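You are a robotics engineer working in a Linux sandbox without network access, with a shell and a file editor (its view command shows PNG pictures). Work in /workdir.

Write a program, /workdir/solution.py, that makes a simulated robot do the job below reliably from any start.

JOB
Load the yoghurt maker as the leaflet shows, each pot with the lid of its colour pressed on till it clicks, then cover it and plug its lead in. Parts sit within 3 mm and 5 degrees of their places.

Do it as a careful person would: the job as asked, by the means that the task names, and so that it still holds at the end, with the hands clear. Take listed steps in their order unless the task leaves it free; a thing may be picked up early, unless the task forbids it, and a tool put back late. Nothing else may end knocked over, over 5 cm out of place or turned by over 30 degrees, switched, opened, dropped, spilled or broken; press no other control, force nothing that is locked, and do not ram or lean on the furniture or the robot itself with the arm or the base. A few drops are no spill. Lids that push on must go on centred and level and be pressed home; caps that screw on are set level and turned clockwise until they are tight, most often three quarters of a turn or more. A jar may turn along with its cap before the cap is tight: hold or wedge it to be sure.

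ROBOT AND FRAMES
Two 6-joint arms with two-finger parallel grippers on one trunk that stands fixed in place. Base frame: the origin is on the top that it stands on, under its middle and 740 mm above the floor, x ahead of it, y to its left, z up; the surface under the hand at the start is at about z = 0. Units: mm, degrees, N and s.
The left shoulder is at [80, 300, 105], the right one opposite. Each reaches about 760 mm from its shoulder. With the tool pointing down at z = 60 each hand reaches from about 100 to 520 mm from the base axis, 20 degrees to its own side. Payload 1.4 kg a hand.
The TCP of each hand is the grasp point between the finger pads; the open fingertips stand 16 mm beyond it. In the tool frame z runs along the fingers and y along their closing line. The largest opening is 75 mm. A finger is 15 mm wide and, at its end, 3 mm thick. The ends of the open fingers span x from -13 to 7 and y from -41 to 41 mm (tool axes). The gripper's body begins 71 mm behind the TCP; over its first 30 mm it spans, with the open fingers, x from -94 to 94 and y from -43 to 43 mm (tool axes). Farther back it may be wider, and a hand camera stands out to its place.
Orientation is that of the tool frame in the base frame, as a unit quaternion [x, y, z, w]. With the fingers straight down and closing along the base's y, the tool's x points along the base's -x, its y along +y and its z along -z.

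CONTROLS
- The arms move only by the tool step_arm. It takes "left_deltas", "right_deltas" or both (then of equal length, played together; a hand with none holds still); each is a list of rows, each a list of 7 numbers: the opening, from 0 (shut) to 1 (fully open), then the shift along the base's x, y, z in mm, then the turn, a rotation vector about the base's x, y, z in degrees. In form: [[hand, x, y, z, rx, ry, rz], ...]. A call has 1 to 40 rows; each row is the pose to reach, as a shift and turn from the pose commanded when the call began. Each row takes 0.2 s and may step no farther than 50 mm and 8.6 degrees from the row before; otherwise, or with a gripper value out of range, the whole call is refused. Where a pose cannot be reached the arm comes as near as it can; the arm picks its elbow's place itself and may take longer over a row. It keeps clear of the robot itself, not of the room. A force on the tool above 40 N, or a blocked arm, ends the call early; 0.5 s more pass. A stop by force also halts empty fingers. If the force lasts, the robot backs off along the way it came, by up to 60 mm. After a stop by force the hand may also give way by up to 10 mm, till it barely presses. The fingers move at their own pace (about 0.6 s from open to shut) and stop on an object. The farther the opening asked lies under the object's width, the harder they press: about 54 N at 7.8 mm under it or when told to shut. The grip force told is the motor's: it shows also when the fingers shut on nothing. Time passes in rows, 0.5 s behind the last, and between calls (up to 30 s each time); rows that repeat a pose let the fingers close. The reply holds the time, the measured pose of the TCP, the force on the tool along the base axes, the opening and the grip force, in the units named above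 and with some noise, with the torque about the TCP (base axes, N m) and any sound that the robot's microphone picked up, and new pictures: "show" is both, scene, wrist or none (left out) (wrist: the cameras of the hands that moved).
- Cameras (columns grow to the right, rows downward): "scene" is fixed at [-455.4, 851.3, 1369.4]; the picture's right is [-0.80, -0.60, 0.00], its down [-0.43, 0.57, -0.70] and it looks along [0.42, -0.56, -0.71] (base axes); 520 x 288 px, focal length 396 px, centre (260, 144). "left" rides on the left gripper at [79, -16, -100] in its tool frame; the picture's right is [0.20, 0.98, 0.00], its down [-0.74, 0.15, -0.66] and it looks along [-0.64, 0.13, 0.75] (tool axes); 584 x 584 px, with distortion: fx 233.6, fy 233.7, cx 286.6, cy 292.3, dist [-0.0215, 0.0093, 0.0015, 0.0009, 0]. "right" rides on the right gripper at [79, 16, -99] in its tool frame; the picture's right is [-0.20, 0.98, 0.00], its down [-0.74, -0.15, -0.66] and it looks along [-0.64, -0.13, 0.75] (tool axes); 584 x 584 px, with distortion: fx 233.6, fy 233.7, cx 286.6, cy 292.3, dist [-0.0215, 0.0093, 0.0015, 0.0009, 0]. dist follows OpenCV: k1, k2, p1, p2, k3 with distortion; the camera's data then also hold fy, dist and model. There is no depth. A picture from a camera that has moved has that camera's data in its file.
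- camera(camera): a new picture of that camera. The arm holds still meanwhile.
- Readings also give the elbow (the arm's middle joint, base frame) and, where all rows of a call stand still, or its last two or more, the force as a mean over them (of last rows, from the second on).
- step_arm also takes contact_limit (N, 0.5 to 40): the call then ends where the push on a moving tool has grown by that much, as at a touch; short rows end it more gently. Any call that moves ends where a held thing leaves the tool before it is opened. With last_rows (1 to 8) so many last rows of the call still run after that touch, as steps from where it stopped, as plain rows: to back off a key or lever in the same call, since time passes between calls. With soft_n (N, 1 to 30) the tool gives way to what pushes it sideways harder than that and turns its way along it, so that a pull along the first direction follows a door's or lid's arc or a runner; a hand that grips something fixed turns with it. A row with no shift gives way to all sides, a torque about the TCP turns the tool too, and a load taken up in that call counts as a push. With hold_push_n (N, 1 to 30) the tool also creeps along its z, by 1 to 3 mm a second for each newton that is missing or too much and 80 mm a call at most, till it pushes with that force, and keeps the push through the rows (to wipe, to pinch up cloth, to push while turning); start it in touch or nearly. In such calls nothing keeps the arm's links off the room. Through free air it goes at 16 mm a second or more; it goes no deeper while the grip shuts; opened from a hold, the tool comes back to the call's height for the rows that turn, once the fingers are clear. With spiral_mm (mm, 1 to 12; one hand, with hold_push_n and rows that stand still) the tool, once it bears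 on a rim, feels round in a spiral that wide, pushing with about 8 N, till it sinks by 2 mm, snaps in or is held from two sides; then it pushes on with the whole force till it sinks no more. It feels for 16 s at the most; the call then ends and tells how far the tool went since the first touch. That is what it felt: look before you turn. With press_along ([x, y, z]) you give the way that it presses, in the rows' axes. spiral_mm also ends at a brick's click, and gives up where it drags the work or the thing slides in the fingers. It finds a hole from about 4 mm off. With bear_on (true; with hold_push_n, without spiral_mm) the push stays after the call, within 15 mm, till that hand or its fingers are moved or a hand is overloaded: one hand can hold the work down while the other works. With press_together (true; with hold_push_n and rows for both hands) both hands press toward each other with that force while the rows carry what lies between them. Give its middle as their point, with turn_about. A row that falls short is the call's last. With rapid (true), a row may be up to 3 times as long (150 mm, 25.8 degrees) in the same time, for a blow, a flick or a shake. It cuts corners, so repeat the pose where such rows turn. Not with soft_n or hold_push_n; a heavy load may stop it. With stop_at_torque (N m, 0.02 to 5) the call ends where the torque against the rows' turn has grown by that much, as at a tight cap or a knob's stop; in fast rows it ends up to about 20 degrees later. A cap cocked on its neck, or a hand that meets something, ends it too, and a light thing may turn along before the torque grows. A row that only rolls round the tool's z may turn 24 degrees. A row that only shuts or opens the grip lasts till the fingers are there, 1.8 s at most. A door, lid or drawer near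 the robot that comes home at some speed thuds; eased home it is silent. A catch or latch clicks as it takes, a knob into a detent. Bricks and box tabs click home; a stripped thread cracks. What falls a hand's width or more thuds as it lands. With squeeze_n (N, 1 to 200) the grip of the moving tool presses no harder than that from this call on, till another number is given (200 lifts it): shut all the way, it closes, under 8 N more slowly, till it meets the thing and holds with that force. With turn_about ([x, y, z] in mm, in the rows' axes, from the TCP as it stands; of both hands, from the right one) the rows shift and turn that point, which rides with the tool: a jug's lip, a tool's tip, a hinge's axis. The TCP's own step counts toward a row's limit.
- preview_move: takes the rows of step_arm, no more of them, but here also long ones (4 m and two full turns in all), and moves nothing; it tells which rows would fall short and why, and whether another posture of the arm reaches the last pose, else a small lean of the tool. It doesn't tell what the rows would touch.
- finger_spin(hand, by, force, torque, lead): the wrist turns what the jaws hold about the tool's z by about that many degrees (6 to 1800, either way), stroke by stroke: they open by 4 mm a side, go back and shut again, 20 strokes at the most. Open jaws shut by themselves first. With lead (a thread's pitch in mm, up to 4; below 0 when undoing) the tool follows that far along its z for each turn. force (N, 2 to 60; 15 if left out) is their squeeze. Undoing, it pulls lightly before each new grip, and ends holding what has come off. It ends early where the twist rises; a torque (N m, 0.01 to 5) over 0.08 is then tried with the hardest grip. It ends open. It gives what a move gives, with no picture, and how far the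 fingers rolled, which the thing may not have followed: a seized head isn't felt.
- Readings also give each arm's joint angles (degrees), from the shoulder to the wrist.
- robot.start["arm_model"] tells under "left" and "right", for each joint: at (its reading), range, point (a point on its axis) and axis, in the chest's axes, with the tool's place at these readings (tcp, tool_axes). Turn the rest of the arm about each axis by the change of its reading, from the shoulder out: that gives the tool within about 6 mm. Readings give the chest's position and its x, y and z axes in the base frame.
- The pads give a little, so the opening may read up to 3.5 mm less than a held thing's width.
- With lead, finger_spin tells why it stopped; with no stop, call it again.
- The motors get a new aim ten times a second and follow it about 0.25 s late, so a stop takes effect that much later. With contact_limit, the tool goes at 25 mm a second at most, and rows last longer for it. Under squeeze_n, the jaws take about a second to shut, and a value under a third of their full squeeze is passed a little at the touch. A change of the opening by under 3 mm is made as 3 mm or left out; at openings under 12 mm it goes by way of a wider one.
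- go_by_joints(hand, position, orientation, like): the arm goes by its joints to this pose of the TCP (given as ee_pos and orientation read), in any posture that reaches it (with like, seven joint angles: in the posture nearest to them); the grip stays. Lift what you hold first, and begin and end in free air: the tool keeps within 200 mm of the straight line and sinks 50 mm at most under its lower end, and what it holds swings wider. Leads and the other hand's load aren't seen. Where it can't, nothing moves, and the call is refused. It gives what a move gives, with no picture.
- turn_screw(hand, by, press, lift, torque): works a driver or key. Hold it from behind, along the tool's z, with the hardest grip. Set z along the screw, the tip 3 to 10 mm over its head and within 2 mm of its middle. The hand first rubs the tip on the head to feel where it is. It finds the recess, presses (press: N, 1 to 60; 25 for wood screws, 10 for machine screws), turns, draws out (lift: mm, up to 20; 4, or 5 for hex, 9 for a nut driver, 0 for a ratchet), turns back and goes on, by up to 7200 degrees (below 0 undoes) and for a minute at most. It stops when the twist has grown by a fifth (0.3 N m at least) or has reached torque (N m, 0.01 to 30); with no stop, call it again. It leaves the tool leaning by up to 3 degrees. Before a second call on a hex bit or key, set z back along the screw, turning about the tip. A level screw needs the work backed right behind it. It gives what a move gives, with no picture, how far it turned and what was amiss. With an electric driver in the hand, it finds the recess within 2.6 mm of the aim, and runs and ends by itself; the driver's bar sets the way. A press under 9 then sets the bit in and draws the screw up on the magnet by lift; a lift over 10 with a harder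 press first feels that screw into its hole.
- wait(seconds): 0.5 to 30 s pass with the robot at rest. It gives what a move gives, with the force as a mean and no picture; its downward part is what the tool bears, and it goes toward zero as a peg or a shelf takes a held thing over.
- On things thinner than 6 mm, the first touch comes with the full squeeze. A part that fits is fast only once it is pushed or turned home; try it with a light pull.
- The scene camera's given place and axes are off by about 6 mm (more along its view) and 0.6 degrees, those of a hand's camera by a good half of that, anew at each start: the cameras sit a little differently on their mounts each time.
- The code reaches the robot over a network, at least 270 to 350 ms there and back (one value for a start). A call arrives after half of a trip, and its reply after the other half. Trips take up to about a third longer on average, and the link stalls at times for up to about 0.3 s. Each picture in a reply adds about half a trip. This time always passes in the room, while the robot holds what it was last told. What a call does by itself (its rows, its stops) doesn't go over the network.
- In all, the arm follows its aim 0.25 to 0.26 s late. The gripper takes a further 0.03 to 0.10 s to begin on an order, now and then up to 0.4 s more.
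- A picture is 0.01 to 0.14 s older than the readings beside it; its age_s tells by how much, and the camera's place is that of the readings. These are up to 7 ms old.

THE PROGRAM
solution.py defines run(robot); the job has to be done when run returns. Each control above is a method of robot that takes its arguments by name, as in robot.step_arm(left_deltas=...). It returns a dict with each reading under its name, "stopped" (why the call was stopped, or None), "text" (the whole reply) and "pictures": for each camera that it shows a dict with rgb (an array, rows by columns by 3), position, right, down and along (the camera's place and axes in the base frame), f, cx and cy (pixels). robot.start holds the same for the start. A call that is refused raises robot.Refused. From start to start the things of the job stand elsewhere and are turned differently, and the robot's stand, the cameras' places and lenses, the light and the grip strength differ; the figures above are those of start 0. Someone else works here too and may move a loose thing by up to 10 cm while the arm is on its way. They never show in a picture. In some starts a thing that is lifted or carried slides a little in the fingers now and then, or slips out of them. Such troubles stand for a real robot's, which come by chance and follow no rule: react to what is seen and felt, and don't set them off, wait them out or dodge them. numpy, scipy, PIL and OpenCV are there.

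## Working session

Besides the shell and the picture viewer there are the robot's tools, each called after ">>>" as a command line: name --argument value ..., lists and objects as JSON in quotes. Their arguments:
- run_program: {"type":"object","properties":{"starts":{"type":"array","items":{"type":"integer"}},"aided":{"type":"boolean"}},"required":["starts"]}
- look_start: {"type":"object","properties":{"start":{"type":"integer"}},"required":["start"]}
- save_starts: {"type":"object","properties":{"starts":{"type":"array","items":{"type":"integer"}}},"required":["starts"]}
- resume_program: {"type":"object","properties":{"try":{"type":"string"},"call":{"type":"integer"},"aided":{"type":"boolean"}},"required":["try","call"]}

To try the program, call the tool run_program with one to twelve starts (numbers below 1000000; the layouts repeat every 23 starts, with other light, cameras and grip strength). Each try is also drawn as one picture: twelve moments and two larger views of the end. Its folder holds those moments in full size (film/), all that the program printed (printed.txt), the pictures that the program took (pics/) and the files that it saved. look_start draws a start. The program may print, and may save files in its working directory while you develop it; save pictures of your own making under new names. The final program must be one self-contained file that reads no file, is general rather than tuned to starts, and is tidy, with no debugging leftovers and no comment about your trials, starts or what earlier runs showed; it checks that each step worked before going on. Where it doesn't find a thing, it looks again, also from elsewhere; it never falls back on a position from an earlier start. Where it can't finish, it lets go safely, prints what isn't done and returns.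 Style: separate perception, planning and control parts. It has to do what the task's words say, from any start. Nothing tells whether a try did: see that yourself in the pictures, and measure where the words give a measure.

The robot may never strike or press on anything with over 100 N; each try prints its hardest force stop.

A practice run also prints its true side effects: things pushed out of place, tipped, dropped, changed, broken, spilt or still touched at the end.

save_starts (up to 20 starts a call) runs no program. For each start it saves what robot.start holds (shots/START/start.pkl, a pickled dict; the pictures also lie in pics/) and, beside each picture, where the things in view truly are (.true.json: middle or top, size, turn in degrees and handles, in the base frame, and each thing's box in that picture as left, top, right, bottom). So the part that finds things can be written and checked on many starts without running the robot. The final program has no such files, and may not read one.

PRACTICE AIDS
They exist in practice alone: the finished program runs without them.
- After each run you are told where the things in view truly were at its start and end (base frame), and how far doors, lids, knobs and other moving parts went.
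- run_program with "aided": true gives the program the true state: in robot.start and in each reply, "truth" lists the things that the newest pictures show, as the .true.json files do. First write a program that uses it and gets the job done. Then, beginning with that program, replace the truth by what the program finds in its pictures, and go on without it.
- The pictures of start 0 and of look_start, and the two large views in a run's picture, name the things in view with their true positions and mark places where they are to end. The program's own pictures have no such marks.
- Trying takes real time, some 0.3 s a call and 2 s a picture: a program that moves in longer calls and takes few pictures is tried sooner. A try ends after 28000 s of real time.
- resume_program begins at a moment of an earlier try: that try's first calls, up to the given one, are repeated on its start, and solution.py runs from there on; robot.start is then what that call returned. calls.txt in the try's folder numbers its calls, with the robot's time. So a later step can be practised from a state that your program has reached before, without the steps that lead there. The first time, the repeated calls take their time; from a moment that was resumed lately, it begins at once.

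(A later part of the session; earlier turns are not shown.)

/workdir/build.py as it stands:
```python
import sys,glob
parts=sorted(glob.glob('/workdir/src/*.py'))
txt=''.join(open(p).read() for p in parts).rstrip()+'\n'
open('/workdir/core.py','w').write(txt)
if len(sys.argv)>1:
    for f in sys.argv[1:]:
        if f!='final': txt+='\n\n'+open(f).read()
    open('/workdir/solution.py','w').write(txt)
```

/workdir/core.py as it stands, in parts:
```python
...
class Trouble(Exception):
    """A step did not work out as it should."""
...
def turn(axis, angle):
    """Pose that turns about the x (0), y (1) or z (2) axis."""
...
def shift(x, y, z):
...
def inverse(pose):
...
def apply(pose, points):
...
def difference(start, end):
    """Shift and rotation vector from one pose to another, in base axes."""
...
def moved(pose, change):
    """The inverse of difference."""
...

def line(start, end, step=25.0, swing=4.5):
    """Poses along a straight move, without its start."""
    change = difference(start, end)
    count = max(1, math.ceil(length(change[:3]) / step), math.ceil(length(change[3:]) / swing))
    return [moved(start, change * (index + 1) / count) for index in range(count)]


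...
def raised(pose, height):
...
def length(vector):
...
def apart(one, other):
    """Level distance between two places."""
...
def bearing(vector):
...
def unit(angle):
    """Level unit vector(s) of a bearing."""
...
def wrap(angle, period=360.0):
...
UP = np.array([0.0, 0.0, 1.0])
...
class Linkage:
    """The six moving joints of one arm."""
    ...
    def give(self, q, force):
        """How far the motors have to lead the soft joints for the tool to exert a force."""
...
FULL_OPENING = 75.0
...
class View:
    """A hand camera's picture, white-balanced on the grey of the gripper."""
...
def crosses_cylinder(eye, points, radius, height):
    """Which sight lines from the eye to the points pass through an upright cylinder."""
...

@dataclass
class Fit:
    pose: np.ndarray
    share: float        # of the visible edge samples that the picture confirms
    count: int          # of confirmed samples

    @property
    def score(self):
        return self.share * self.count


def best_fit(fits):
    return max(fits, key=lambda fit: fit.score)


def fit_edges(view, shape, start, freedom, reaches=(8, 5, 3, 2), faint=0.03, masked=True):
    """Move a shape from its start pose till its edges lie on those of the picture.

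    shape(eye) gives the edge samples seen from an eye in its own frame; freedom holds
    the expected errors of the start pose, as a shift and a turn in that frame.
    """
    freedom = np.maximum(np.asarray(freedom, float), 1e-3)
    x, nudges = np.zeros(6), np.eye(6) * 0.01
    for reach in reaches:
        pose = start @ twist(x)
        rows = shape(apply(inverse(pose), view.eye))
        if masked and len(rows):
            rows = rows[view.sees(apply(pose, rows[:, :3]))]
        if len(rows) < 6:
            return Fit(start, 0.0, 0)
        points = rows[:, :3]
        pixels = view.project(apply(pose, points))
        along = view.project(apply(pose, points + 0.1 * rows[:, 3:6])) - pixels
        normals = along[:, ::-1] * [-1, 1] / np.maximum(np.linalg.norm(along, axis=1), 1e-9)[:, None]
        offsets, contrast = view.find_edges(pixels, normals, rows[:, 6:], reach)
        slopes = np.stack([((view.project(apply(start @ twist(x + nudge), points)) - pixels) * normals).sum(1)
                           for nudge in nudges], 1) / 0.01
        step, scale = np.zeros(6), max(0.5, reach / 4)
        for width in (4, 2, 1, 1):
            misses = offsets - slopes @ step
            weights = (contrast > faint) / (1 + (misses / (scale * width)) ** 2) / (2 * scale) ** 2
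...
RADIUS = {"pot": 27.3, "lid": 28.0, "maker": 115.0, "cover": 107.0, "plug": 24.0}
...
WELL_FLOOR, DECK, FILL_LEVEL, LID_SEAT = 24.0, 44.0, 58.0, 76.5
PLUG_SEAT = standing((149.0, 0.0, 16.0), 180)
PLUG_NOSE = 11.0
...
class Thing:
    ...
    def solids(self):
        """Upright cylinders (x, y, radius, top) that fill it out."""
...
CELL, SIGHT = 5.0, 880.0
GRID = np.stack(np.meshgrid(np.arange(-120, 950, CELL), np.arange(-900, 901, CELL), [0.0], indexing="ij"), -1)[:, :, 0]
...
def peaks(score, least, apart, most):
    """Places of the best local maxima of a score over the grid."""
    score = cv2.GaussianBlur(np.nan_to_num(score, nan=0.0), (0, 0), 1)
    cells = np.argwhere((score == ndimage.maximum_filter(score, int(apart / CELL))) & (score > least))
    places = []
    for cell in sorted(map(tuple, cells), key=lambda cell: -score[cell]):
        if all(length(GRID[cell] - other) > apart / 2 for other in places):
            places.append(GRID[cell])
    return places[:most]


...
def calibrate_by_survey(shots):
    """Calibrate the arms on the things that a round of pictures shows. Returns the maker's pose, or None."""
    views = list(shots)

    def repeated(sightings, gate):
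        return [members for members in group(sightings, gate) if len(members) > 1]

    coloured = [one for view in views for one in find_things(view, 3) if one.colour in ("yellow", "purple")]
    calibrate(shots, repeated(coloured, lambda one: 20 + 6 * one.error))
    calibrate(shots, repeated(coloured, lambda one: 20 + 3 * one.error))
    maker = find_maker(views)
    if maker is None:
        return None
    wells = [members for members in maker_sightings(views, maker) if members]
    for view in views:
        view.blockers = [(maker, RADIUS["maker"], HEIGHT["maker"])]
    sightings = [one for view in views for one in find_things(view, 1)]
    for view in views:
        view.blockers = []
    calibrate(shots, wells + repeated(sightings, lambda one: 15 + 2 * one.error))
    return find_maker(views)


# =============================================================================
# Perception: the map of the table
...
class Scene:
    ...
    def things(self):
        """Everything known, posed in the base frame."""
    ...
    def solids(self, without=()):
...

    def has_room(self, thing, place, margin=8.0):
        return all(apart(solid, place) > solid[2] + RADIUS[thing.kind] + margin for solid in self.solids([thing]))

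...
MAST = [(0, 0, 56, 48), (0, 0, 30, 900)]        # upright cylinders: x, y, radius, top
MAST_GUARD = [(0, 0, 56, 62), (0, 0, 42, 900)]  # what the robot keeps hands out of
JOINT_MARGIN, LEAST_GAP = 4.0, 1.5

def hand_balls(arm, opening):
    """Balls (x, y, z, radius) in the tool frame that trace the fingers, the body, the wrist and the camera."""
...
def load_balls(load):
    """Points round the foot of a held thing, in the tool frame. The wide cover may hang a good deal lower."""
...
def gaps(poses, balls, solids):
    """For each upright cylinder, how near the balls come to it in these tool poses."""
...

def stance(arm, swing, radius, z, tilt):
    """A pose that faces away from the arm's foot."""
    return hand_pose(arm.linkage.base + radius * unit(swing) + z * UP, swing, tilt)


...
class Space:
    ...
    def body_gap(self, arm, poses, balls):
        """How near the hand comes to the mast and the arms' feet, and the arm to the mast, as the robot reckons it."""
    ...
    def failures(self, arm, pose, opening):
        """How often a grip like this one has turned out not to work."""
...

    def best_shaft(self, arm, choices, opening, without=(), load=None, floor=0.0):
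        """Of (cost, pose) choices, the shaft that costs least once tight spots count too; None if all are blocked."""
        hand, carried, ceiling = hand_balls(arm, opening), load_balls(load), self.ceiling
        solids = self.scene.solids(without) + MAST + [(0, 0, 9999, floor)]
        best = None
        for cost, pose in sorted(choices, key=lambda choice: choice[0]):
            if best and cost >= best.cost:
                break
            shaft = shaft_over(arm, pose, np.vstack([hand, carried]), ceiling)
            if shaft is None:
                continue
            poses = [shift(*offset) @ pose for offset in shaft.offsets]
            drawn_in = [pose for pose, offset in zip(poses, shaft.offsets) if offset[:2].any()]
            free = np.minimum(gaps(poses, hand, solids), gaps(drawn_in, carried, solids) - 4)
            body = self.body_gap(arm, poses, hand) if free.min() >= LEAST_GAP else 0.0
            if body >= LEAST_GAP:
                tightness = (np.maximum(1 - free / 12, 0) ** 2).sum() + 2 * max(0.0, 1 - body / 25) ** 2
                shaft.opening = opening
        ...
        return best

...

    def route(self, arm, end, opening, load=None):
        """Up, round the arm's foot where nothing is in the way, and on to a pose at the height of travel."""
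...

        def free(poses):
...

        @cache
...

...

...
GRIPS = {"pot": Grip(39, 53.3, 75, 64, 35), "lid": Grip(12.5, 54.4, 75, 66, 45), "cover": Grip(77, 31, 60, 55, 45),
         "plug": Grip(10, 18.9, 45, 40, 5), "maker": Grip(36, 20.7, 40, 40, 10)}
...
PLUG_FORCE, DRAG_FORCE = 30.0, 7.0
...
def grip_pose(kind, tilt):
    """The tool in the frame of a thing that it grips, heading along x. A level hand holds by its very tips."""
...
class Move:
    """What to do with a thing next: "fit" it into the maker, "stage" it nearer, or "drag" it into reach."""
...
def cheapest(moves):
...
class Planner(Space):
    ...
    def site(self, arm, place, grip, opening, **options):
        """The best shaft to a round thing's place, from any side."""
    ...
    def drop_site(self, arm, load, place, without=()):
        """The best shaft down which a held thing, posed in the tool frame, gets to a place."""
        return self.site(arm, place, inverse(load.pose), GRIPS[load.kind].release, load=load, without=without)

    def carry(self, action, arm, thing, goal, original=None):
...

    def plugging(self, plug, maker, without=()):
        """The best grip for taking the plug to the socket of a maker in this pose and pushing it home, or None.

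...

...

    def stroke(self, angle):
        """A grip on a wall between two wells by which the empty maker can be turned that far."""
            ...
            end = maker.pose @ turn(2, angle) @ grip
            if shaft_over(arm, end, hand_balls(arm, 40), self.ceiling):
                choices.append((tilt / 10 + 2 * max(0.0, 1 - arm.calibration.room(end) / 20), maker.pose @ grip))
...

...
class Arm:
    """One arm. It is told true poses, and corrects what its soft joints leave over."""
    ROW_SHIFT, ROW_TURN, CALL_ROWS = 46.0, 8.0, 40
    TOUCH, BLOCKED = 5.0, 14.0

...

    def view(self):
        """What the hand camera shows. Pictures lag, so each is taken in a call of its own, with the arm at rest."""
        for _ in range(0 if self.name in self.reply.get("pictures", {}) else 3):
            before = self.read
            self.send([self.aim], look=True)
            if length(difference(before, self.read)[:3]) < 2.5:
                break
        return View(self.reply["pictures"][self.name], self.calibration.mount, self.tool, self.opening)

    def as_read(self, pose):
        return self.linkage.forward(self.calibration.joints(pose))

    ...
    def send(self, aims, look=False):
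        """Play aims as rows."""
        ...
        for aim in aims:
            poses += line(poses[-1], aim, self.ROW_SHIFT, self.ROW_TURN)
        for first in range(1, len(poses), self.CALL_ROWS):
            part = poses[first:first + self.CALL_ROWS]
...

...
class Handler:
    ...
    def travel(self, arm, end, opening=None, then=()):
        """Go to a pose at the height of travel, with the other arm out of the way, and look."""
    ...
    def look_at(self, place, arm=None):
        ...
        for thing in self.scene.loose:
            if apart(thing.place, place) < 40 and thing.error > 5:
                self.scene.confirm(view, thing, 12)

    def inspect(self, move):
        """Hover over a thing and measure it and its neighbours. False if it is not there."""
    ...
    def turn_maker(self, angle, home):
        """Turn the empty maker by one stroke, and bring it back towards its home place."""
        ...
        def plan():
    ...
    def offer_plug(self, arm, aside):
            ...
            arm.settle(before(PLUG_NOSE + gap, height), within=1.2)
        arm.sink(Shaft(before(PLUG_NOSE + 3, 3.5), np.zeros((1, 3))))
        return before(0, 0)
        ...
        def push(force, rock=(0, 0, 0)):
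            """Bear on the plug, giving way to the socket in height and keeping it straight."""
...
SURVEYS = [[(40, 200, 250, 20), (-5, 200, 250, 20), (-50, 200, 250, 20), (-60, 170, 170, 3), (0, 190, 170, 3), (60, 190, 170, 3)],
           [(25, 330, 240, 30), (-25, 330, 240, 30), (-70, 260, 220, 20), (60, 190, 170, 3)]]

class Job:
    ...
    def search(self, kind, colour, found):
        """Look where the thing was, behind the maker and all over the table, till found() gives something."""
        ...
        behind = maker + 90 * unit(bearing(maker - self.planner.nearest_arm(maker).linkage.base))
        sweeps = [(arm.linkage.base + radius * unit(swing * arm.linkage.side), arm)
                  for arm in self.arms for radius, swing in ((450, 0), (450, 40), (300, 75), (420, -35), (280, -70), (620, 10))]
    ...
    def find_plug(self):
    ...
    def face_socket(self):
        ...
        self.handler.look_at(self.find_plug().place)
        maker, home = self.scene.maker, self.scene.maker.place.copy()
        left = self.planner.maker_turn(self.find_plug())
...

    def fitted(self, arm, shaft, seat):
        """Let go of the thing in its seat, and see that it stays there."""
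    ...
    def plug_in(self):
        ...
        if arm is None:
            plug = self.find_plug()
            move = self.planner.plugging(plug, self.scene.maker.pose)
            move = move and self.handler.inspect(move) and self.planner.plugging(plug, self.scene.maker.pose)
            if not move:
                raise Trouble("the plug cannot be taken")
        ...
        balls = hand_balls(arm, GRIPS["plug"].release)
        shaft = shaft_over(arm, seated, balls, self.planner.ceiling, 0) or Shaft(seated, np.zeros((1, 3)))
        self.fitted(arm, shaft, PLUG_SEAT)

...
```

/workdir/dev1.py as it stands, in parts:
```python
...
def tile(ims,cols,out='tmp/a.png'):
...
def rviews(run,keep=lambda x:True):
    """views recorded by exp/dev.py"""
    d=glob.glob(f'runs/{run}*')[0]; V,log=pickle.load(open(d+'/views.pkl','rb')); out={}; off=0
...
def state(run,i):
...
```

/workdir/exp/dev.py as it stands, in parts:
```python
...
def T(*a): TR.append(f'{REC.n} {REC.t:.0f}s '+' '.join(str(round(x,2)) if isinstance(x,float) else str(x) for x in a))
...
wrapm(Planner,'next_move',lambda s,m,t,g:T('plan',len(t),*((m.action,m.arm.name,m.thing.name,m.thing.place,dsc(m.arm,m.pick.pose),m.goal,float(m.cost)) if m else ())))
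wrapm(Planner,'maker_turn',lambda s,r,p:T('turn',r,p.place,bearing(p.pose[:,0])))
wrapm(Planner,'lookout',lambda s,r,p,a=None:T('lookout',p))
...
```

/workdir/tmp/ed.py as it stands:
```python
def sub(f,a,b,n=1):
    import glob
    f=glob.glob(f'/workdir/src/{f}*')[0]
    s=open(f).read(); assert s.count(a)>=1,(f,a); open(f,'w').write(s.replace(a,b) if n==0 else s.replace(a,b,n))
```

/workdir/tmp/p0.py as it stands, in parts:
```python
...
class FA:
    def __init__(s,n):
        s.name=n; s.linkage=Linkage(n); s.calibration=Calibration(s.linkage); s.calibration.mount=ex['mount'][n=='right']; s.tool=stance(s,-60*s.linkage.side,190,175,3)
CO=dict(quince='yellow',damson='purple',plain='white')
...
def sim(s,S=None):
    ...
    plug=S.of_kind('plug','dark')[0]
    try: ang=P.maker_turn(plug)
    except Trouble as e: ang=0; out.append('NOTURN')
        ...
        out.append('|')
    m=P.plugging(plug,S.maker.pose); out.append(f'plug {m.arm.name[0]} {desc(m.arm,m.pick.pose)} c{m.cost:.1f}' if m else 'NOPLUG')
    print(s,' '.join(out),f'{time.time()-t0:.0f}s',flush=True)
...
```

```bash
cd /workdir && ./trc 040_start21 730 875 | cut -c1-170 | grep -v "drift\|confirm\|plan" | head -90; grep -h "stopped" runs/040_start21/trace.txt | cut -c1-200
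```

```text
744 1266s  sink -2.18 off [-0.6  0.3] F [4.2 0.6 0.3]
748 1272s  load [ 1.2 -0.  11.3] pitch 43.68 lean 0.15 [664.5 484.3  62.3] 0.97/36 0.97/36 w 54.2 ([667., 481.,  55.]), 1)
750 1278s  load [ 1.1 -0.1 11.1] pitch 42.99 lean 1.2 [506.6 102.8 107.4] 1.00/37 1.00/37 w 54.2 ([510., 100., 104.]), 3)
750 1278s  maker True [468.4 162.6   2.1] 66.73 0.76/173 n2 ([469.2, 156.6,   0. ]), 67.0)
752 1282s  load [ 0.8 -0.  11.2] pitch 42.88 lean 2.77 [504.1 105.8  97.3] 1.00/37 1.00/37 w 54.2 ([507., 102.,  94.]), 4)
752 1282s  maker True [468.6 163.    2. ] 66.38 0.72/155 n2 ([469.2, 156.6,   0. ]), 67.0)
754 1284s  load [ 0.7 -0.  11.2] pitch 42.84 lean 0.53 [511.8 104.8  94.4] 1.00/37 1.00/37 w 54.2 ([514., 101.,  90.]), 2)
754 1284s  maker True [468.9 162.8   2.8] 66.64 0.69/127 n2 ([469.2, 156.6,   0. ]), 67.0)
761 1293s  sink 3.68 off [ 0.6 -0.6] F [-1.9 -0.2  5.4]
762 1295s   bear 6 [ 0.5 -0.1  2.8 -0.3 -0.4  0.2] [-4.   1.3  7.8] False
763 1296s   bear 9 [-0.1  0.   1.4 -0.2 -0.1  0.4] [-6.7  1.9 15.2] False
764 1298s   bear 12 [-0.3  0.4 -0.6 -0.1  0.1  0.3] [-7.1  0.8 21.7] False
765 1300s   bear 15 [-1.8  0.9 -6.6  0.4  0.8  0.4] [-7.5  2.1 22.5] False
766 1301s   bear 18 [ -2.9   2.  -11.2   0.3   0.4   0.4] [-12.5   2.2  34.9] False
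767 1305s   bear 0 [ 1.6  0.   1.2 -0.8 -1.7  0.6] [-9.9  1.7 13.4] False
767 1305s TROUBLE lid_pot the lid does not click
771 1315s  load [-3.9 -0.   8. ] pitch 47.62 lean 5.43 [665.7 485.7  29.8] 0.44/16 0.88/28 w 54.2 ([662., 483.,  21.]), 15)
777 1323s  sink 2.36 off [ 0.8 -0.1] F [1.8 0.1 5.5]
797 1354s  sink -1.61 off [-0.  -0.4] F [ 1.8 -0.4  0.7]
801 1360s  load [ 1.3  0.1 10.9] pitch 44.24 lean 1.21 [661.  485.1  53.3] 0.86/32 0.89/33 w 54.2 ([664., 482.,  44.]), 3)
803 1368s  load [ 0.6  0.1 11. ] pitch 43.69 lean 1.3 [508.7 104.6 106.7] 1.00/37 1.00/37 w 54.2 ([512., 101., 103.]), 3)
803 1368s  maker True [469.  163.    2.1] 66.77 0.70/160 n2 ([469.2, 156.6,   0. ]), 67.0)
805 1371s  load [ 0.   0.2 11.1] pitch 43.37 lean 2.7 [505.7 107.6  97.3] 1.00/37 1.00/37 w 54.2 ([508., 104.,  94.]), 4)
805 1371s  maker True [469.  163.    2.4] 66.37 0.68/148 n2 ([469.2, 156.6,   0. ]), 67.0)
809 1376s  load [-0.1  0.2 11.2] pitch 43.17 lean 0.7 [512.2 104.9  99.6] 1.00/37 1.00/37 w 54.2 ([515., 102.,  95.]), 1)
809 1376s  maker True [468.9 162.2   3. ] 66.3 0.70/136 n2 ([469.2, 156.6,   0. ]), 67.0)
815 1383s  sink 5.62 off [ 1.5 -0.5] F [-7.5  2.7  9.9]
816 1385s   bear 6 [ 0.7 -0.6  5.3 -0.2 -0.3 -0. ] [-3.8  0.9  8.8] False
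817 1387s   bear 9 [0.5 0.2 2.  0.1 0.2 0.1] [-4.7  0.  13. ] False
818 1389s   bear 12 [-0.3  0.6 -0.8  0.1  0.   0.3] [-7.6  3.2 20.6] False
819 1390s   bear 15 [-2.2  1.7 -8.   0.6  0.9  0.3] [-6.5  1.1 22.9] False
820 1392s   bear 18 [ -2.6   2.  -11.9   0.9   0.5   0.5] [-14.6   4.1  33.4] False
821 1394s ! stopped in row 3 (left hand): the force on the tool passed its limit at 42 N (the readings are from after the stop); the commanded pose is now the measured on
822 1396s   bear 0 [ 2.   0.4  3.5  0.1 -1.2  0.7] [-1.9  0.7 -0.5] False
822 1396s TROUBLE lid_pot the lid does not click
826 1406s  load [-7.9  0.2  6.2] pitch 46.66 lean 4.33 [673.4 491.2  32.4] 0.00/0 0.74/25 w 54.2 ([666., 487.,  24.]), 16)
837 1420s  sink -0.77 off [ 1.4 -0.2] F [1.  0.2 5.9]
854 1446s  sink 0.71 off [-0.3  0.4] F [-3.3 -0.4 -0.1]
858 1452s  load [-0.6 -0.1 13.8] pitch 43.87 lean 0.73 [663.7 484.3  49.7] 0.95/36 0.95/36 w 54.2 ([665., 481.,  41.]), 2)
860 1459s  load [-0.6 -0.1 13.5] pitch 43.0 lean 1.14 [506.9 104.2 105.7] 1.00/38 1.00/38 w 54.2 ([509., 100., 102.]), 3)
860 1459s  maker True [468.9 162.9   2. ] 66.97 0.73/171 n2 ([469.2, 156.6,   0. ]), 67.0)
862 1462s  load [-0.6 -0.2 13.6] pitch 42.97 lean 2.67 [504.8 108.1  97.4] 1.00/38 1.00/38 w 54.2 ([507., 104.,  94.]), 4)
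862 1462s  maker True [469.  162.4   1.9] 66.11 0.70/154 n2 ([469.2, 156.6,   0. ]), 67.0)
865 1466s  load [-1.  -0.2 13.6] pitch 42.78 lean 0.4 [511.3 104.4  94.5] 1.00/38 1.00/38 w 54.2 ([513., 102.,  91.]), 2)
865 1466s  maker True [468.4 162.1   2.8] 66.23 0.71/136 n2 ([469.2, 156.6,   0. ]), 67.0)
874 1477s  sink 1.07 off [1.2 0.4] F [-2.6  0.3  8.4]
875 1479s   bear 6 [ 0.7  0.7  0.1  0.  -0.3  0.4] [-3.4  1.1  6.9] False
152 307s ! stopped in row 4 (left hand): the held thing left the tool; the commanded pose is now the measured one
152 307s TROUBLE load_pot the left arm was stopped
496 848s ! stopped in row 4 (left hand): the force on the tool passed its limit at 43 N (the readings are from after the stop); the commanded pose is now the measured one
821 1394s ! stopped in row 3 (left hand): the force on the tool passed its limit at 42 N (the readings are from after the stop); the commanded pose is now the measured one
```

```bash
cd /workdir && cat > tmp/q6.py <<'E'
import re,glob,numpy as np
for d in sorted(glob.glob('runs/028*')+glob.glob('runs/035*')+glob.glob('runs/040*')):
    try: L=open(d+'/trace.txt').read().split('\n')
    except: continue
    out=[]; step=None; cur=None; pitch=None; B=[]
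    for l in L:
        if ' STEP ' in l: step=l.split()[4]
        m=re.search(r' load \[(.*?)\] pitch (\S+)',l)
        if m: pitch=float(m[2]); h=float(m[1].split()[2])
        m=re.search(r'  bear (\S+) \[(.*?)\] \[(.*?)\] (\w+)',l)
        if m and step=='lid_pot' and '.' not in m[1]:
            F=float(m[3].split()[2]); 
            if m[1]=='0':
                if B: out.append(f"t{pitch:.0f}:{'' if m[4]=='True' else 'FAIL'}{B[-2][1] if len(B)>1 else 0:.0f}-{B[-1][1]:.0f}")
                B=[]
            else: B.append((int(m[1]),F))
    print(d[5:],' '.join(out))
E
./py tmp/q6.py
```

```text
028_start12 t14:9-16 t14:12-18 t14:13-21 t14:20-23 t14:10-16 t19:17-22 t34:17-21
028_start25 t14:18-19 t14:15-18 t14:15-18 t14:9-13 t29:16-17 t33:12-23 t38:19-24
028_start26 t14:12-13 t13:24-24 t14:10-13 t33:9-14 t14:9-15 t39:23-25 t44:20-22
028_start28 t15:18-20 t14:11-16 t14:19-21 t29:18-23 t14:13-17 t14:14-16
028_start29 t30:12-19 t14:17-24 t9:14-18 t24:14-17 t19:13-16 t19:12-18 t14:14-18
028_start33 t42:12-18 t15:0-10 t14:19-22 t24:11-14 t14:10-16 t14:13-15 t20:11-17
028_start38 t14:18-23 t14:16-20 t13:0-13 t14:11-15 t14:19-21 t20:15-18
028_start7 t39:18-25 t24:22-22 t23:12-15 t38:9-17 t14:22-26 t14:23-29 t19:16-23
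028_start8 t43:18-27 t14:11-16 t14:16-22 t4:15-20 t14:17-23 t29:20-24 t10:15-21
028_start9 t14:13-18 t18:9-16 t19:16-22 t33:17-23 t14:11-18 t29:20-24 t43:11-18
035_start11 t14:14-18 t15:10-14 t23:12-17 t42:12-16 t14:20-22 t15:0-12 t3:8-15
035_start13 t36:15-20 t15:0-9 t19:13-20
035_start14 t33:17-20 t14:13-16 t38:16-24
035_start16 t14:16-20 t15:18-21 t14:16-21 t20:13-18 t14:20-21 t19:16-20 t19:10-16
035_start17 t14:0-14 t15:18-22 t14:10-19 t10:12-18 t14:16-21 t29:16-22 t33:9-15
035_start18 t14:17-22 t14:18-21 t14:0-13 t13:9-13 t14:21-22 t14:13-16 t24:9-14
035_start19 t14:13-17 t14:0-14 t18:22-21 t4:15-21 t14:18-20 t19:0-10 t33:16-19
035_start21 t29:12-17 t13:8-15 t14:14-15 t44:10-15 t15:18-22 t14:12-17
035_start38 t14:20-23 t14:14-15 t14:13-16 t14:20-23 t14:20-24 t19:17-20 t14:12-18
040_start13 t40:14-19 t15:0-12 t19:11-20 t38:11-17 t14:19-22 t20:8-14
040_start14 t34:14-18 t14:11-20 t38:15-23 t33:18-23 t14:6-14 t14:18-21 t23:12-18
040_start15 t14:13-19 t14:17-20 t14:19-22 t14:12-16 t14:12-15 t19:11-16 t14:10-15
040_start20 t9:12-16 t14:20-23 t23:20-23 t27:11-15 t14:21-23 t14:21-25 t14:18-22
040_start21 t28:0-10 t13:15-22 t14:10-14 t43:FAIL23-32 t33:10-16 t14:10-19 t14:8-15 t43:FAIL22-35 t43:FAIL23-33 t43:24-35
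040_start22 t29:12-18 t14:17-23 t24:12-18 t37:16-22 t14:5-9 t14:10-16 t19:18-21
040_start3 t15:16-19 t15:15-18 t14:10-16 t34:16-20 t13:11-15 t39:11-22 t34:19-21
040_start38 t14:20-22 t14:20-22 t14:12-19 t14:13-22 t14:17-21 t19:14-20 t14:18-22
040_start5 t14:10-16 t14:16-19 t24:16-20 t14:21-24 t13:14-20 t14:15-18 t14:12-15
```

```bash
cd /workdir && grep -n "GRID\b.*=\|CELL" src/*.py | head -5; cat > tmp/q7.py <<'E'
from dev1 import *
ims=[]
for run in ('040_start13','040_start21','040_start20','040_start3','028_start12','028_start8'):
    S,A,P=state(run,2); im=np.dstack([S.bare*160]*3).astype(np.uint8); k=2; im=cv2.resize(im,None,fx=k,fy=k,interpolation=0)
    o=GRID[0,0]; ex=(GRID[0,1]-o)/CELL; ey=(GRID[1,0]-o)/CELL
    px=lambda p:(int((p-o)@ex/CELL*k),int((p-o)@ey/CELL*k))
    for x,y,r,h in S.solids(): cv2.circle(im,px(np.array([x,y,0])),int(r/CELL*k),(0,255,255),1)
    for a in A:
        cv2.circle(im,px(a.linkage.base),6,(0,0,255),-1)
        for sw in (-45,0,45): cv2.line(im,px(a.linkage.base),px(a.linkage.base+520*unit(sw)),(0,0,255),1)
    cv2.putText(im,run,(3,14),0,.5,(0,255,0)); ims.append(cv2.resize(im,None,fx=.6,fy=.6,interpolation=cv2.INTER_AREA))
print(GRID.shape,GRID[0,0],GRID[-1,-1],ims[0].shape); tile(ims,3)
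E
./py tmp/q7.py; for d in runs/035* runs/040* runs/028*; do [ -f $d/trace.txt ] && echo -n "$(basename $d):$(grep -c lookout $d/trace.txt) "; done
```

```text
src/45_find.py:6:CELL, SIGHT = 5.0, 880.0
src/45_find.py:7:GRID = np.stack(np.meshgrid(np.arange(-120, 950, CELL), np.arange(-900, 901, CELL), [0.0], indexing="ij"), -1)[:, :, 0]
src/45_find.py:13:    seen = view.sample(view.clear, pixels) * (np.linalg.norm(GRID - view.eye, axis=2) < SIGHT)
src/45_find.py:25:    steps = np.arange(-(outer // CELL), outer // CELL + 1) * CELL
src/45_find.py:35:    cells = np.argwhere((score == ndimage.maximum_filter(score, int(apart / CELL))) & (score > least))
(214, 361, 3) [-120. -900.    0.] [945. 900.   0.] (257, 433, 3)
035_start11:1 035_start13:9 035_start14:34 035_start16:1 035_start17:3 035_start18:1 035_start19:1 035_start21:32 035_start38:2 040_start13:64 040_start14:6 040_start15:2 040_start20:1 040_start21:9 040_start22:4 040_start3:2 040_start38:1 040_start5:1 028_start12:1 028_start25:1 028_start26:13 028_start28:9 028_start29:1 028_start33:28 028_start38:1 028_start7:2 028_start8:2 028_start9:4 
```

View /workdir/tmp/a.png

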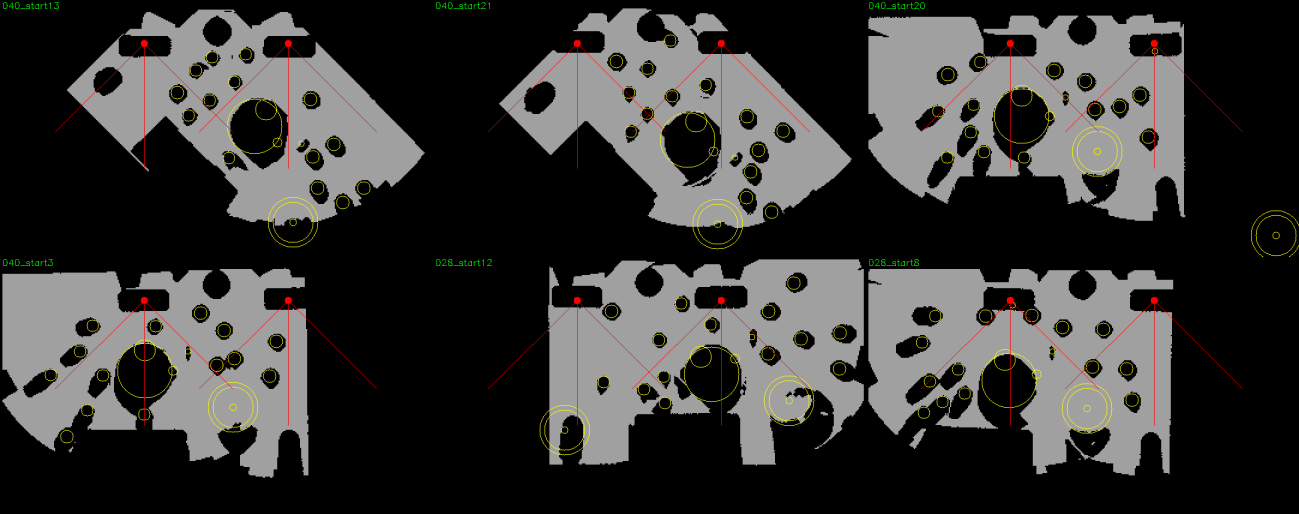

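```bash
cd /workdir && cat > tmp/e7.py <<'E'
from ed import sub
def between(f,a,b,new):
    import glob; p=glob.glob(f'src/{f}*')[0]; s=open(p).read(); i=s.index(a); j=s.index(b,i); open(p,'w').write(s[:i]+new+s[j:])
between('60','@dataclass\nclass Shaft','def stance(','''@dataclass
class Shaft:
    """The way up from a working pose to the height of travel."""
    pose: np.ndarray
    offsets: tuple = ((0.0,) * 6,)      # shifts and turns of the pose, by growing height
    cost: float = 0.0
    opening: float = FULL_OPENING       # of the fingers, for which there is room in it

    def at(self, height):
        offsets = np.transpose(self.offsets)
        change = [np.interp(height, offsets[2], values) for values in offsets]
        return moved(self.pose, np.r_[change[:2], height, change[3:]])

    @property
    def height(self):
        return self.offsets[-1][2]

    @property
    def top(self):
        return self.at(self.height)

    def between(self, start, end):
        """Poses from one height to another."""
        return [self.at(height) for height in np.linspace(start, end, 2 + int(abs(end - start) / 20))]


def shaft_over(arm, pose, balls, ceiling, margin=JOINT_MARGIN, leeway=0.0):
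    """Straight up till all balls are over the ceiling, or None if there is no way.

    Where the joints' range ends, the hand leans outwards by up to the leeway, and is drawn in.
    """
    calibration, inward = arm.calibration, unit(bearing(arm.linkage.base - pose[:3, 3]))
    rise = max(0.0, ceiling - (apply(pose, balls[:, :3])[:, 2] - balls[:, 3]).min())
    offsets, pull, tilt, strain = [], 0.0, 0.0, calibration.strain(pose)
    for height in np.linspace(0, rise, 1 + math.ceil(rise / 12)):
        while True:
            offset = np.r_[height * UP + pull * inward, tilt * np.cross(UP, inward)]
            there = moved(pose, offset)
            if calibration.room(there) >= margin and calibration.strain(there) <= strain:
                break
            if tilt + 1 <= min(leeway, height / 5):
                tilt += 1
            elif pull + 4 <= 1.4 * height:
                pull += 4
            else:
                return None
        offsets.append(offset)
    return Shaft(pose, tuple(offsets))


''')
between('60','    def best_shaft(','    def route(','''    def best_shaft(self, arm, choices, opening, without=(), load=None, floor=0.0, leeway=0.0, give=0.0):
        """Of (cost, pose) choices, the shaft that costs least once tight spots count too; None if all are blocked.

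        The hand must also have room where it gives way downwards under a push.
        """
        hand, carried, ceiling = hand_balls(arm, opening), load_balls(load), self.ceiling
        solids = self.scene.solids(without) + MAST + [(0, 0, 9999, floor)]
        best = None
        for cost, pose in sorted(choices, key=lambda choice: choice[0]):
            if best and cost >= best.cost:
                break
            shaft = shaft_over(arm, pose, np.vstack([hand, carried]), ceiling, leeway=leeway)
            if shaft is None:
                continue
            poses = [moved(pose, offset) for offset in shaft.offsets]
            drawn_in = [pose for pose, offset in zip(poses, shaft.offsets) if offset[:2].any()]
            free = np.minimum(gaps(poses + [raised(pose, -give)], hand, solids), gaps(drawn_in, carried, solids) - 4)
            body = self.body_gap(arm, poses, hand) if free.min() >= LEAST_GAP else 0.0
            if body >= LEAST_GAP:
                tightness = (np.maximum(1 - free / 12, 0) ** 2).sum() + 2 * max(0.0, 1 - body / 25) ** 2
                stretch = arm.calibration.strain(pose) + max(0.0, 1 - arm.calibration.room(pose) / 20)
                shaft.opening = opening
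                shaft.cost = (cost + 3 * tightness + 2 * stretch + length(shaft.offsets[-1][:2]) / 40
                              + 6 * self.failures(arm, pose, opening))
                best = min(best or shaft, shaft, key=lambda shaft: shaft.cost)
        return best

    def way_up(self, arm, balls):
        """From where the tool is to the height of travel. A load is kept level if that can be done."""
        margin = min(1.0, arm.calibration.room(arm.tool))
        for leeway in (0, 3, 8, LEEWAY) if arm.load else (LEEWAY,):
            shaft = shaft_over(arm, arm.tool, balls, self.ceiling, margin, leeway)
            if shaft:
                return shaft.between(0, shaft.height)
        return line(arm.tool, raised(arm.tool, 50))

''')
sub('60','JOINT_MARGIN, LEAST_GAP = 4.0, 1.5','JOINT_MARGIN, LEAST_GAP, LEEWAY = 4.0, 1.5, 25.0')
sub('65','''        return self.site(arm, place, inverse(load.pose), GRIPS[load.kind].release, load=load, without=without)
''','''        give = 7.0 if load.kind == "lid" and place[2] > DECK else 0.0
        return self.site(arm, place, inverse(load.pose), GRIPS[load.kind].release, load=load, without=without, give=give)
''')
between('65','    def plugging(','    def stroke(','''    def plugging(self, plug, maker, margin, without=()):
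        """The best grip for taking the plug to the socket of a maker in this pose and pushing it home, or None.

        The hand heads towards the lead, so that its camera looks down on the socket.
        The joints have to stay a margin from their limits.
        """
        seat = maker @ PLUG_SEAT
        tail, anchor = apply(seat, (-70, 0, 0)), apply(plug.pose, (-450, 0, 0))
        in_the_way = crosses_cylinder(anchor - maker[:3, 3], tail[None] - maker[:3, 3], RADIUS["maker"] + 10, 99).any()
        strain = (50 * in_the_way + max(0.0, apart(tail, anchor) - 420) / 15 + (apart(seat[:3, 3], plug.place) / 120) ** 4
                  + (wrap(bearing(seat[:, 0]) - bearing(plug.pose[:, 0])) / 90) ** 2)
        moves = []
        for arm, tilt in product(self.arms, (0, 3, GRIPS["plug"].fitting_tilt)):
            grip = turn(2, 180) @ grip_pose("plug", tilt)
            joints = arm.calibration.joints(seat @ grip)
            room = min(arm.linkage.room(joints + arm.linkage.give(joints, PLUG_FORCE * seat[:3, 0])),
                       *(arm.calibration.room(seat @ shift(*offset) @ grip) for offset in ((0, 0, 0), (-30, 0, 25))))
            pick = room > margin and self.best_shaft(arm, [(0.0, plug.pose @ grip)], GRIPS["plug"].approach, without,
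                                                     floor=plug.place[2], leeway=LEEWAY)
            if pick:
                cost = strain + pick.cost + tilt / 10 + 2 * max(0.0, 1 - room / 10)
                moves.append(Move("fit", arm, plug, pick, seat[:3, 3], cost))
        return cheapest(moves)

    def maker_turn(self, plug, reluctance):
        """By how much to turn the maker for the plug to reach its socket; not at all if that is nearly as good."""
        options = [(move.cost + abs(angle) / 90 + reluctance * bool(angle), angle)
                   for angle in range(-180, 181, 5) if abs(angle) != 5
                   for move in [self.plugging(plug, self.scene.maker.pose @ turn(2, angle), 4, self.scene.loose)] if move]
        if not options:
            raise Trouble("there is no way to get the plug into the socket")
        return min(options)[1]

''')
sub('65','''            if shaft_over(arm, end, hand_balls(arm, 40), self.ceiling):''','''            if shaft_over(arm, end, hand_balls(arm, 40), self.ceiling):''')
sub('20','''def line(start, end, step=25.0, swing=4.5):
    """Poses along a straight move, without its start."""
    change = difference(start, end)
    count = max(1, math.ceil(length(change[:3]) / step), math.ceil(length(change[3:]) / swing))
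''','''def line(start, end, step=25.0, swing=4.5, least=1):
    """Poses along a straight move, without its start."""
    change = difference(start, end)
    count = math.ceil(max(1, least, length(change[:3]) / step, length(change[3:]) / swing))
''')
sub('70','''    ROW_SHIFT, ROW_TURN, CALL_ROWS = 46.0, 8.0, 40
''','''    ROW_SHIFT, ROW_TURN, ROW_ELBOW, CALL_ROWS = 46.0, 8.0, 8.0, 40
''')
sub('70','''            poses += line(poses[-1], aim, self.ROW_SHIFT, self.ROW_TURN)
''','''            bend = abs(self.linkage.joints(aim)[2] - self.linkage.joints(poses[-1])[2])
            poses += line(poses[-1], aim, self.ROW_SHIFT, self.ROW_TURN, bend / self.ROW_ELBOW)
''')
between('70','    def view(self):','    def as_read(','''    def view(self):
        """What the hand camera shows once the arm has stopped swinging."""
        for _ in range(0 if self.name in self.reply.get("pictures", {}) else 4):
            before = self.joints
            self.send([self.aim], look=True)
            if abs(self.joints - before).max() < 0.4:
                break
        return View(self.reply["pictures"][self.name], self.calibration.mount, self.tool, self.opening)

''')
sub('55','''        view.blockers = []
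        if fit:
            thing.pose, thing.error, thing.support = fit[0].pose, 1.5, thing.support + 1
        return bool(fit)
''','''        view.blockers = []
        if not fit or not -10 < fit[0].pose[2, 3] < 17:
            return False
        thing.pose, thing.error, thing.support = fit[0].pose, 1.5, thing.support + 1
        return True
''')
sub('55','''    def has_room(self''','''    def is_charted(self, place, radius=120.0):
        """Whether the table round a place has been seen to bear nothing but known things."""
        known = self.bare.copy()
        for x, y, size, _ in self.solids():
            known |= np.hypot(GRID[..., 0] - x, GRID[..., 1] - y) < size + 30
        return known[np.linalg.norm(GRID - place * [1, 1, 0], axis=2) < radius].mean() > 0.88

    def has_room(self''')
sub('75','''            if apart(thing.place, place) < 40 and thing.error > 5:''','''            if apart(thing.place, place) < 40:''')
sub('75','''Shaft(before(PLUG_NOSE + 3, 3.5), np.zeros((1, 3)))''','''Shaft(before(PLUG_NOSE + 3, 3.5))''')
between('80','        sweeps = [','        places = ','''        sweeps = [(place, arm) for arm in sorted(self.arms, key=lambda arm: apart(arm.linkage.base, maker))
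                  for swing, radius in product((0, 45, -45), (260, 480))
                  for place in [arm.linkage.base + radius * unit(swing)] if radius < 300 or self.scene.is_charted(place)]
''')
between('80','        maker, home = self.scene.maker,','    def fitted(','''        home = self.scene.maker.place.copy()
        for stroke in range(8):
            angle = self.planner.maker_turn(self.find_plug(), reluctance=0.7 if stroke else 2.0)
            if angle == 0:
                return
            self.handler.turn_maker(angle / math.ceil(abs(angle) / 45), home)
        raise Trouble("the maker does not turn")

''')
sub('80','''            plug = self.find_plug()
            move = self.planner.plugging(plug, self.scene.maker.pose)
            move = move and self.handler.inspect(move) and self.planner.plugging(plug, self.scene.maker.pose)
''','''            plan = partial(self.planner.plugging, self.find_plug(), self.scene.maker.pose, margin=-6)
            move = plan()
            move = move and self.handler.inspect(move) and plan()
''')
sub('80','''        shaft = shaft_over(arm, seated, balls, self.planner.ceiling, 0) or Shaft(seated, np.zeros((1, 3)))
''','''        shaft = shaft_over(arm, seated, balls, self.planner.ceiling, 0, LEEWAY) or Shaft(seated)
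''')
sub('80','''           [(25, 330, 240, 30), (-25, 330, 240, 30), (-70, 260, 220, 20), (60, 190, 170, 3)]]''','''           [(55, 200, 250, 30), (15, 200, 250, 30), (-25, 200, 250, 30), (-65, 190, 200, 10), (60, 190, 170, 3)]]''')
s=open('exp/dev.py').read().replace("lambda s,r,p:T('turn'","lambda s,r,p,**k:T('turn'"); open('exp/dev.py','w').write(s)
s=open('tmp/p0.py').read().replace("P.maker_turn(plug)","P.maker_turn(plug,2)").replace("P.plugging(plug,S.maker.pose)","P.plugging(plug,S.maker.pose,-6)").replace("s.linkage=Linkage(n);","s.linkage=Linkage(n); s.load=None;"); open('tmp/p0.py','w').write(s)
E
PYTHONPATH=tmp python3 tmp/e7.py && python3 build.py && (OFF=0,0,0 ./py tmp/p0.py 21 22 13 14 9 7 0 6 8 12 20 18 & OFF=14,0,0 ./py tmp/p0.py 21 22 13 14 9 7 0 6 8 12 20 18 > tmp/o2.txt; wait; echo; cat tmp/o2.txt)
```

```text
21 turn25 s0.1 35 15 15 25 15 15 20 | 30 15 15 45(10) 15 15 DD40(8) | l76>25 | plug l t5/-52 c8.9 32s
22 turn15 s0.0 10 15 15 15 25 30 | DDD30 15 15 40(8) 15 15 15 | l64>20 | plug l t0/-43 c3.9 23s
13 turn10 s0.0 15 15 15 25 15 20 15 | 35 15 15 l45>15 15 20 D35 | l68>20 | plug l t5/-53 c4.5 31s
14 turn10 s0.0 15 15 15 20 15 15 20 | 35 15 40 D35 15 15 15 | l60>20 | plug l t5/-53 c4.5 30s
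9 turn15 s0.0 15 15 15 25 15 15 r35>15 | 15 25 25 35 15 30 D35 | l64>20 | plug l t0/-43 c3.9 34s
7 turn10 s0.0 25 15 15 15 15 15 15 | 45 25 45 35(7) 15 15 20 | l60>20 | plug l t5/-53 c4.5 34s
0 turn-100 s0.0 s0.0 s0.0 15 15 15 20 15 15 20 | 10 15 10 l0>15 15 10 35 | 35 | plug r t0/-40 c2.6 62s
6 turn-110 s0.0 s0.0 s0.0 15 15 15 30 15 15 15 | 30 15 15 5 20 20 25 | 35 | plug r t0/-40 c2.9 48s
8 turn100 s0.0 s0.0 s0.0 35 15 15 20 15 15 15 | l15>15 15 15 r0>15 30 D5 | 30 | plug r t0/-40 c3.7 101s
12 turn-150 s0.0 s0.0 s0.0 s0.0 20 15 5 35 15 15 20 | 15 15 15 20 10 15 35 | 25 | plug l t0/-38 c3.9 46s
20 turn0 15 15 15 25 15 15 5 | 10 15 25 35 15 15 l15>15 | 35 | plug r t0/-47 c3.2 53s
18 turn0 15 15 10 30 15 15 15 | 15 15 15 15 15 15 30 | 40 | plug r t0/-47 c3.2 49s

21 turn30 s0.6 35 15 15 25 15 15 25 | 30 15 15 45(11) 15 15 DD45(9) | NONE:covergreen[array([827., 287.])] | plug l t5/-52 c10.6 31s
22 turn15 s0.0 15 15 15 20 25 35 | DDD30 10 25 40(8) 15 15 20 | l68>20 | plug l t3/-43 c4.4 26s
13 turn15 s0.0 15 15 15 20 15 15 20 | 35 15 15 D35 15 20 D40(8) | l72>20 | plug l t5/-53 c4.9 23s
14 turn15 s0.0 15 15 10 25 15 15 20 | 35 15 40(7) D40(8) 15 15 15 | l68>20 | plug l t5/-53 c4.9 29s
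9 turn15 s0.0 15 15 15 30 15 15 20 | 15 25 25 45(8) 15 30 D45(8) | l68>20 | plug l t3/-43 c4.4 29s
7 turn15 s0.0 25 15 15 15 15 15 15 | 40(7) 30 45(7) 35(8) 15 15 15 | l68>20 | plug l t5/-53 c4.9 31s
0 turn-100 s0.0 s0.0 s0.0 15 15 15 25 15 15 20 | 15 15 10 30(7) 15 10 35 | 35 | plug r t0/-38 c2.6 48s
6 turn-110 s0.0 s0.0 s0.0 20 15 15 30 15 15 15 | 30 15 15 15 20 25 15 | 40 | plug r t0/-38 c2.9 50s
8 turn100 s0.0 s0.0 s0.0 35 15 15 20 15 15 15 | l15>15 15 15 10 35 r0>15 | 35 | plug r t0/-38 c3.7 63s
12 turn-150 s0.0 s0.0 s0.0 s0.0 20 15 10 35(8) 15 15 20 | 15 15 15 25 15 15 35 | 25 | plug l t0/-36 c3.9 33s
20 turn0 15 15 15 25 15 15 10 | 15 15 25 35 15 15 l15>15 | 35 | plug r t0/-45 c3.2 53s
18 turn0 15 15 15 30 15 15 15 | 15 15 15 15 15 15 30 | 40 | plug r t0/-45 c3.2 45s
```

```bash
cd /workdir && ./mk && wc -l solution.py src/* && ls
```

```text
  2233 solution.py
    22 src/10_head.py
   167 src/20_geometry.py
   224 src/30_view.py
   198 src/40_shapes.py
   207 src/45_find.py
    98 src/50_calibrate.py
   176 src/55_scene.py
   225 src/60_room.py
   203 src/65_plan.py
   145 src/70_control.py
   298 src/75_handle.py
   185 src/80_job.py
  4381 total
ba0.py
build.py
core.py
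dev0.py
dev1.py
exp
explib.py
kin0.py
mk
mont.py
pics
py
refine.py
runs
shots
solution.py
src
start0
tmp
trc
```

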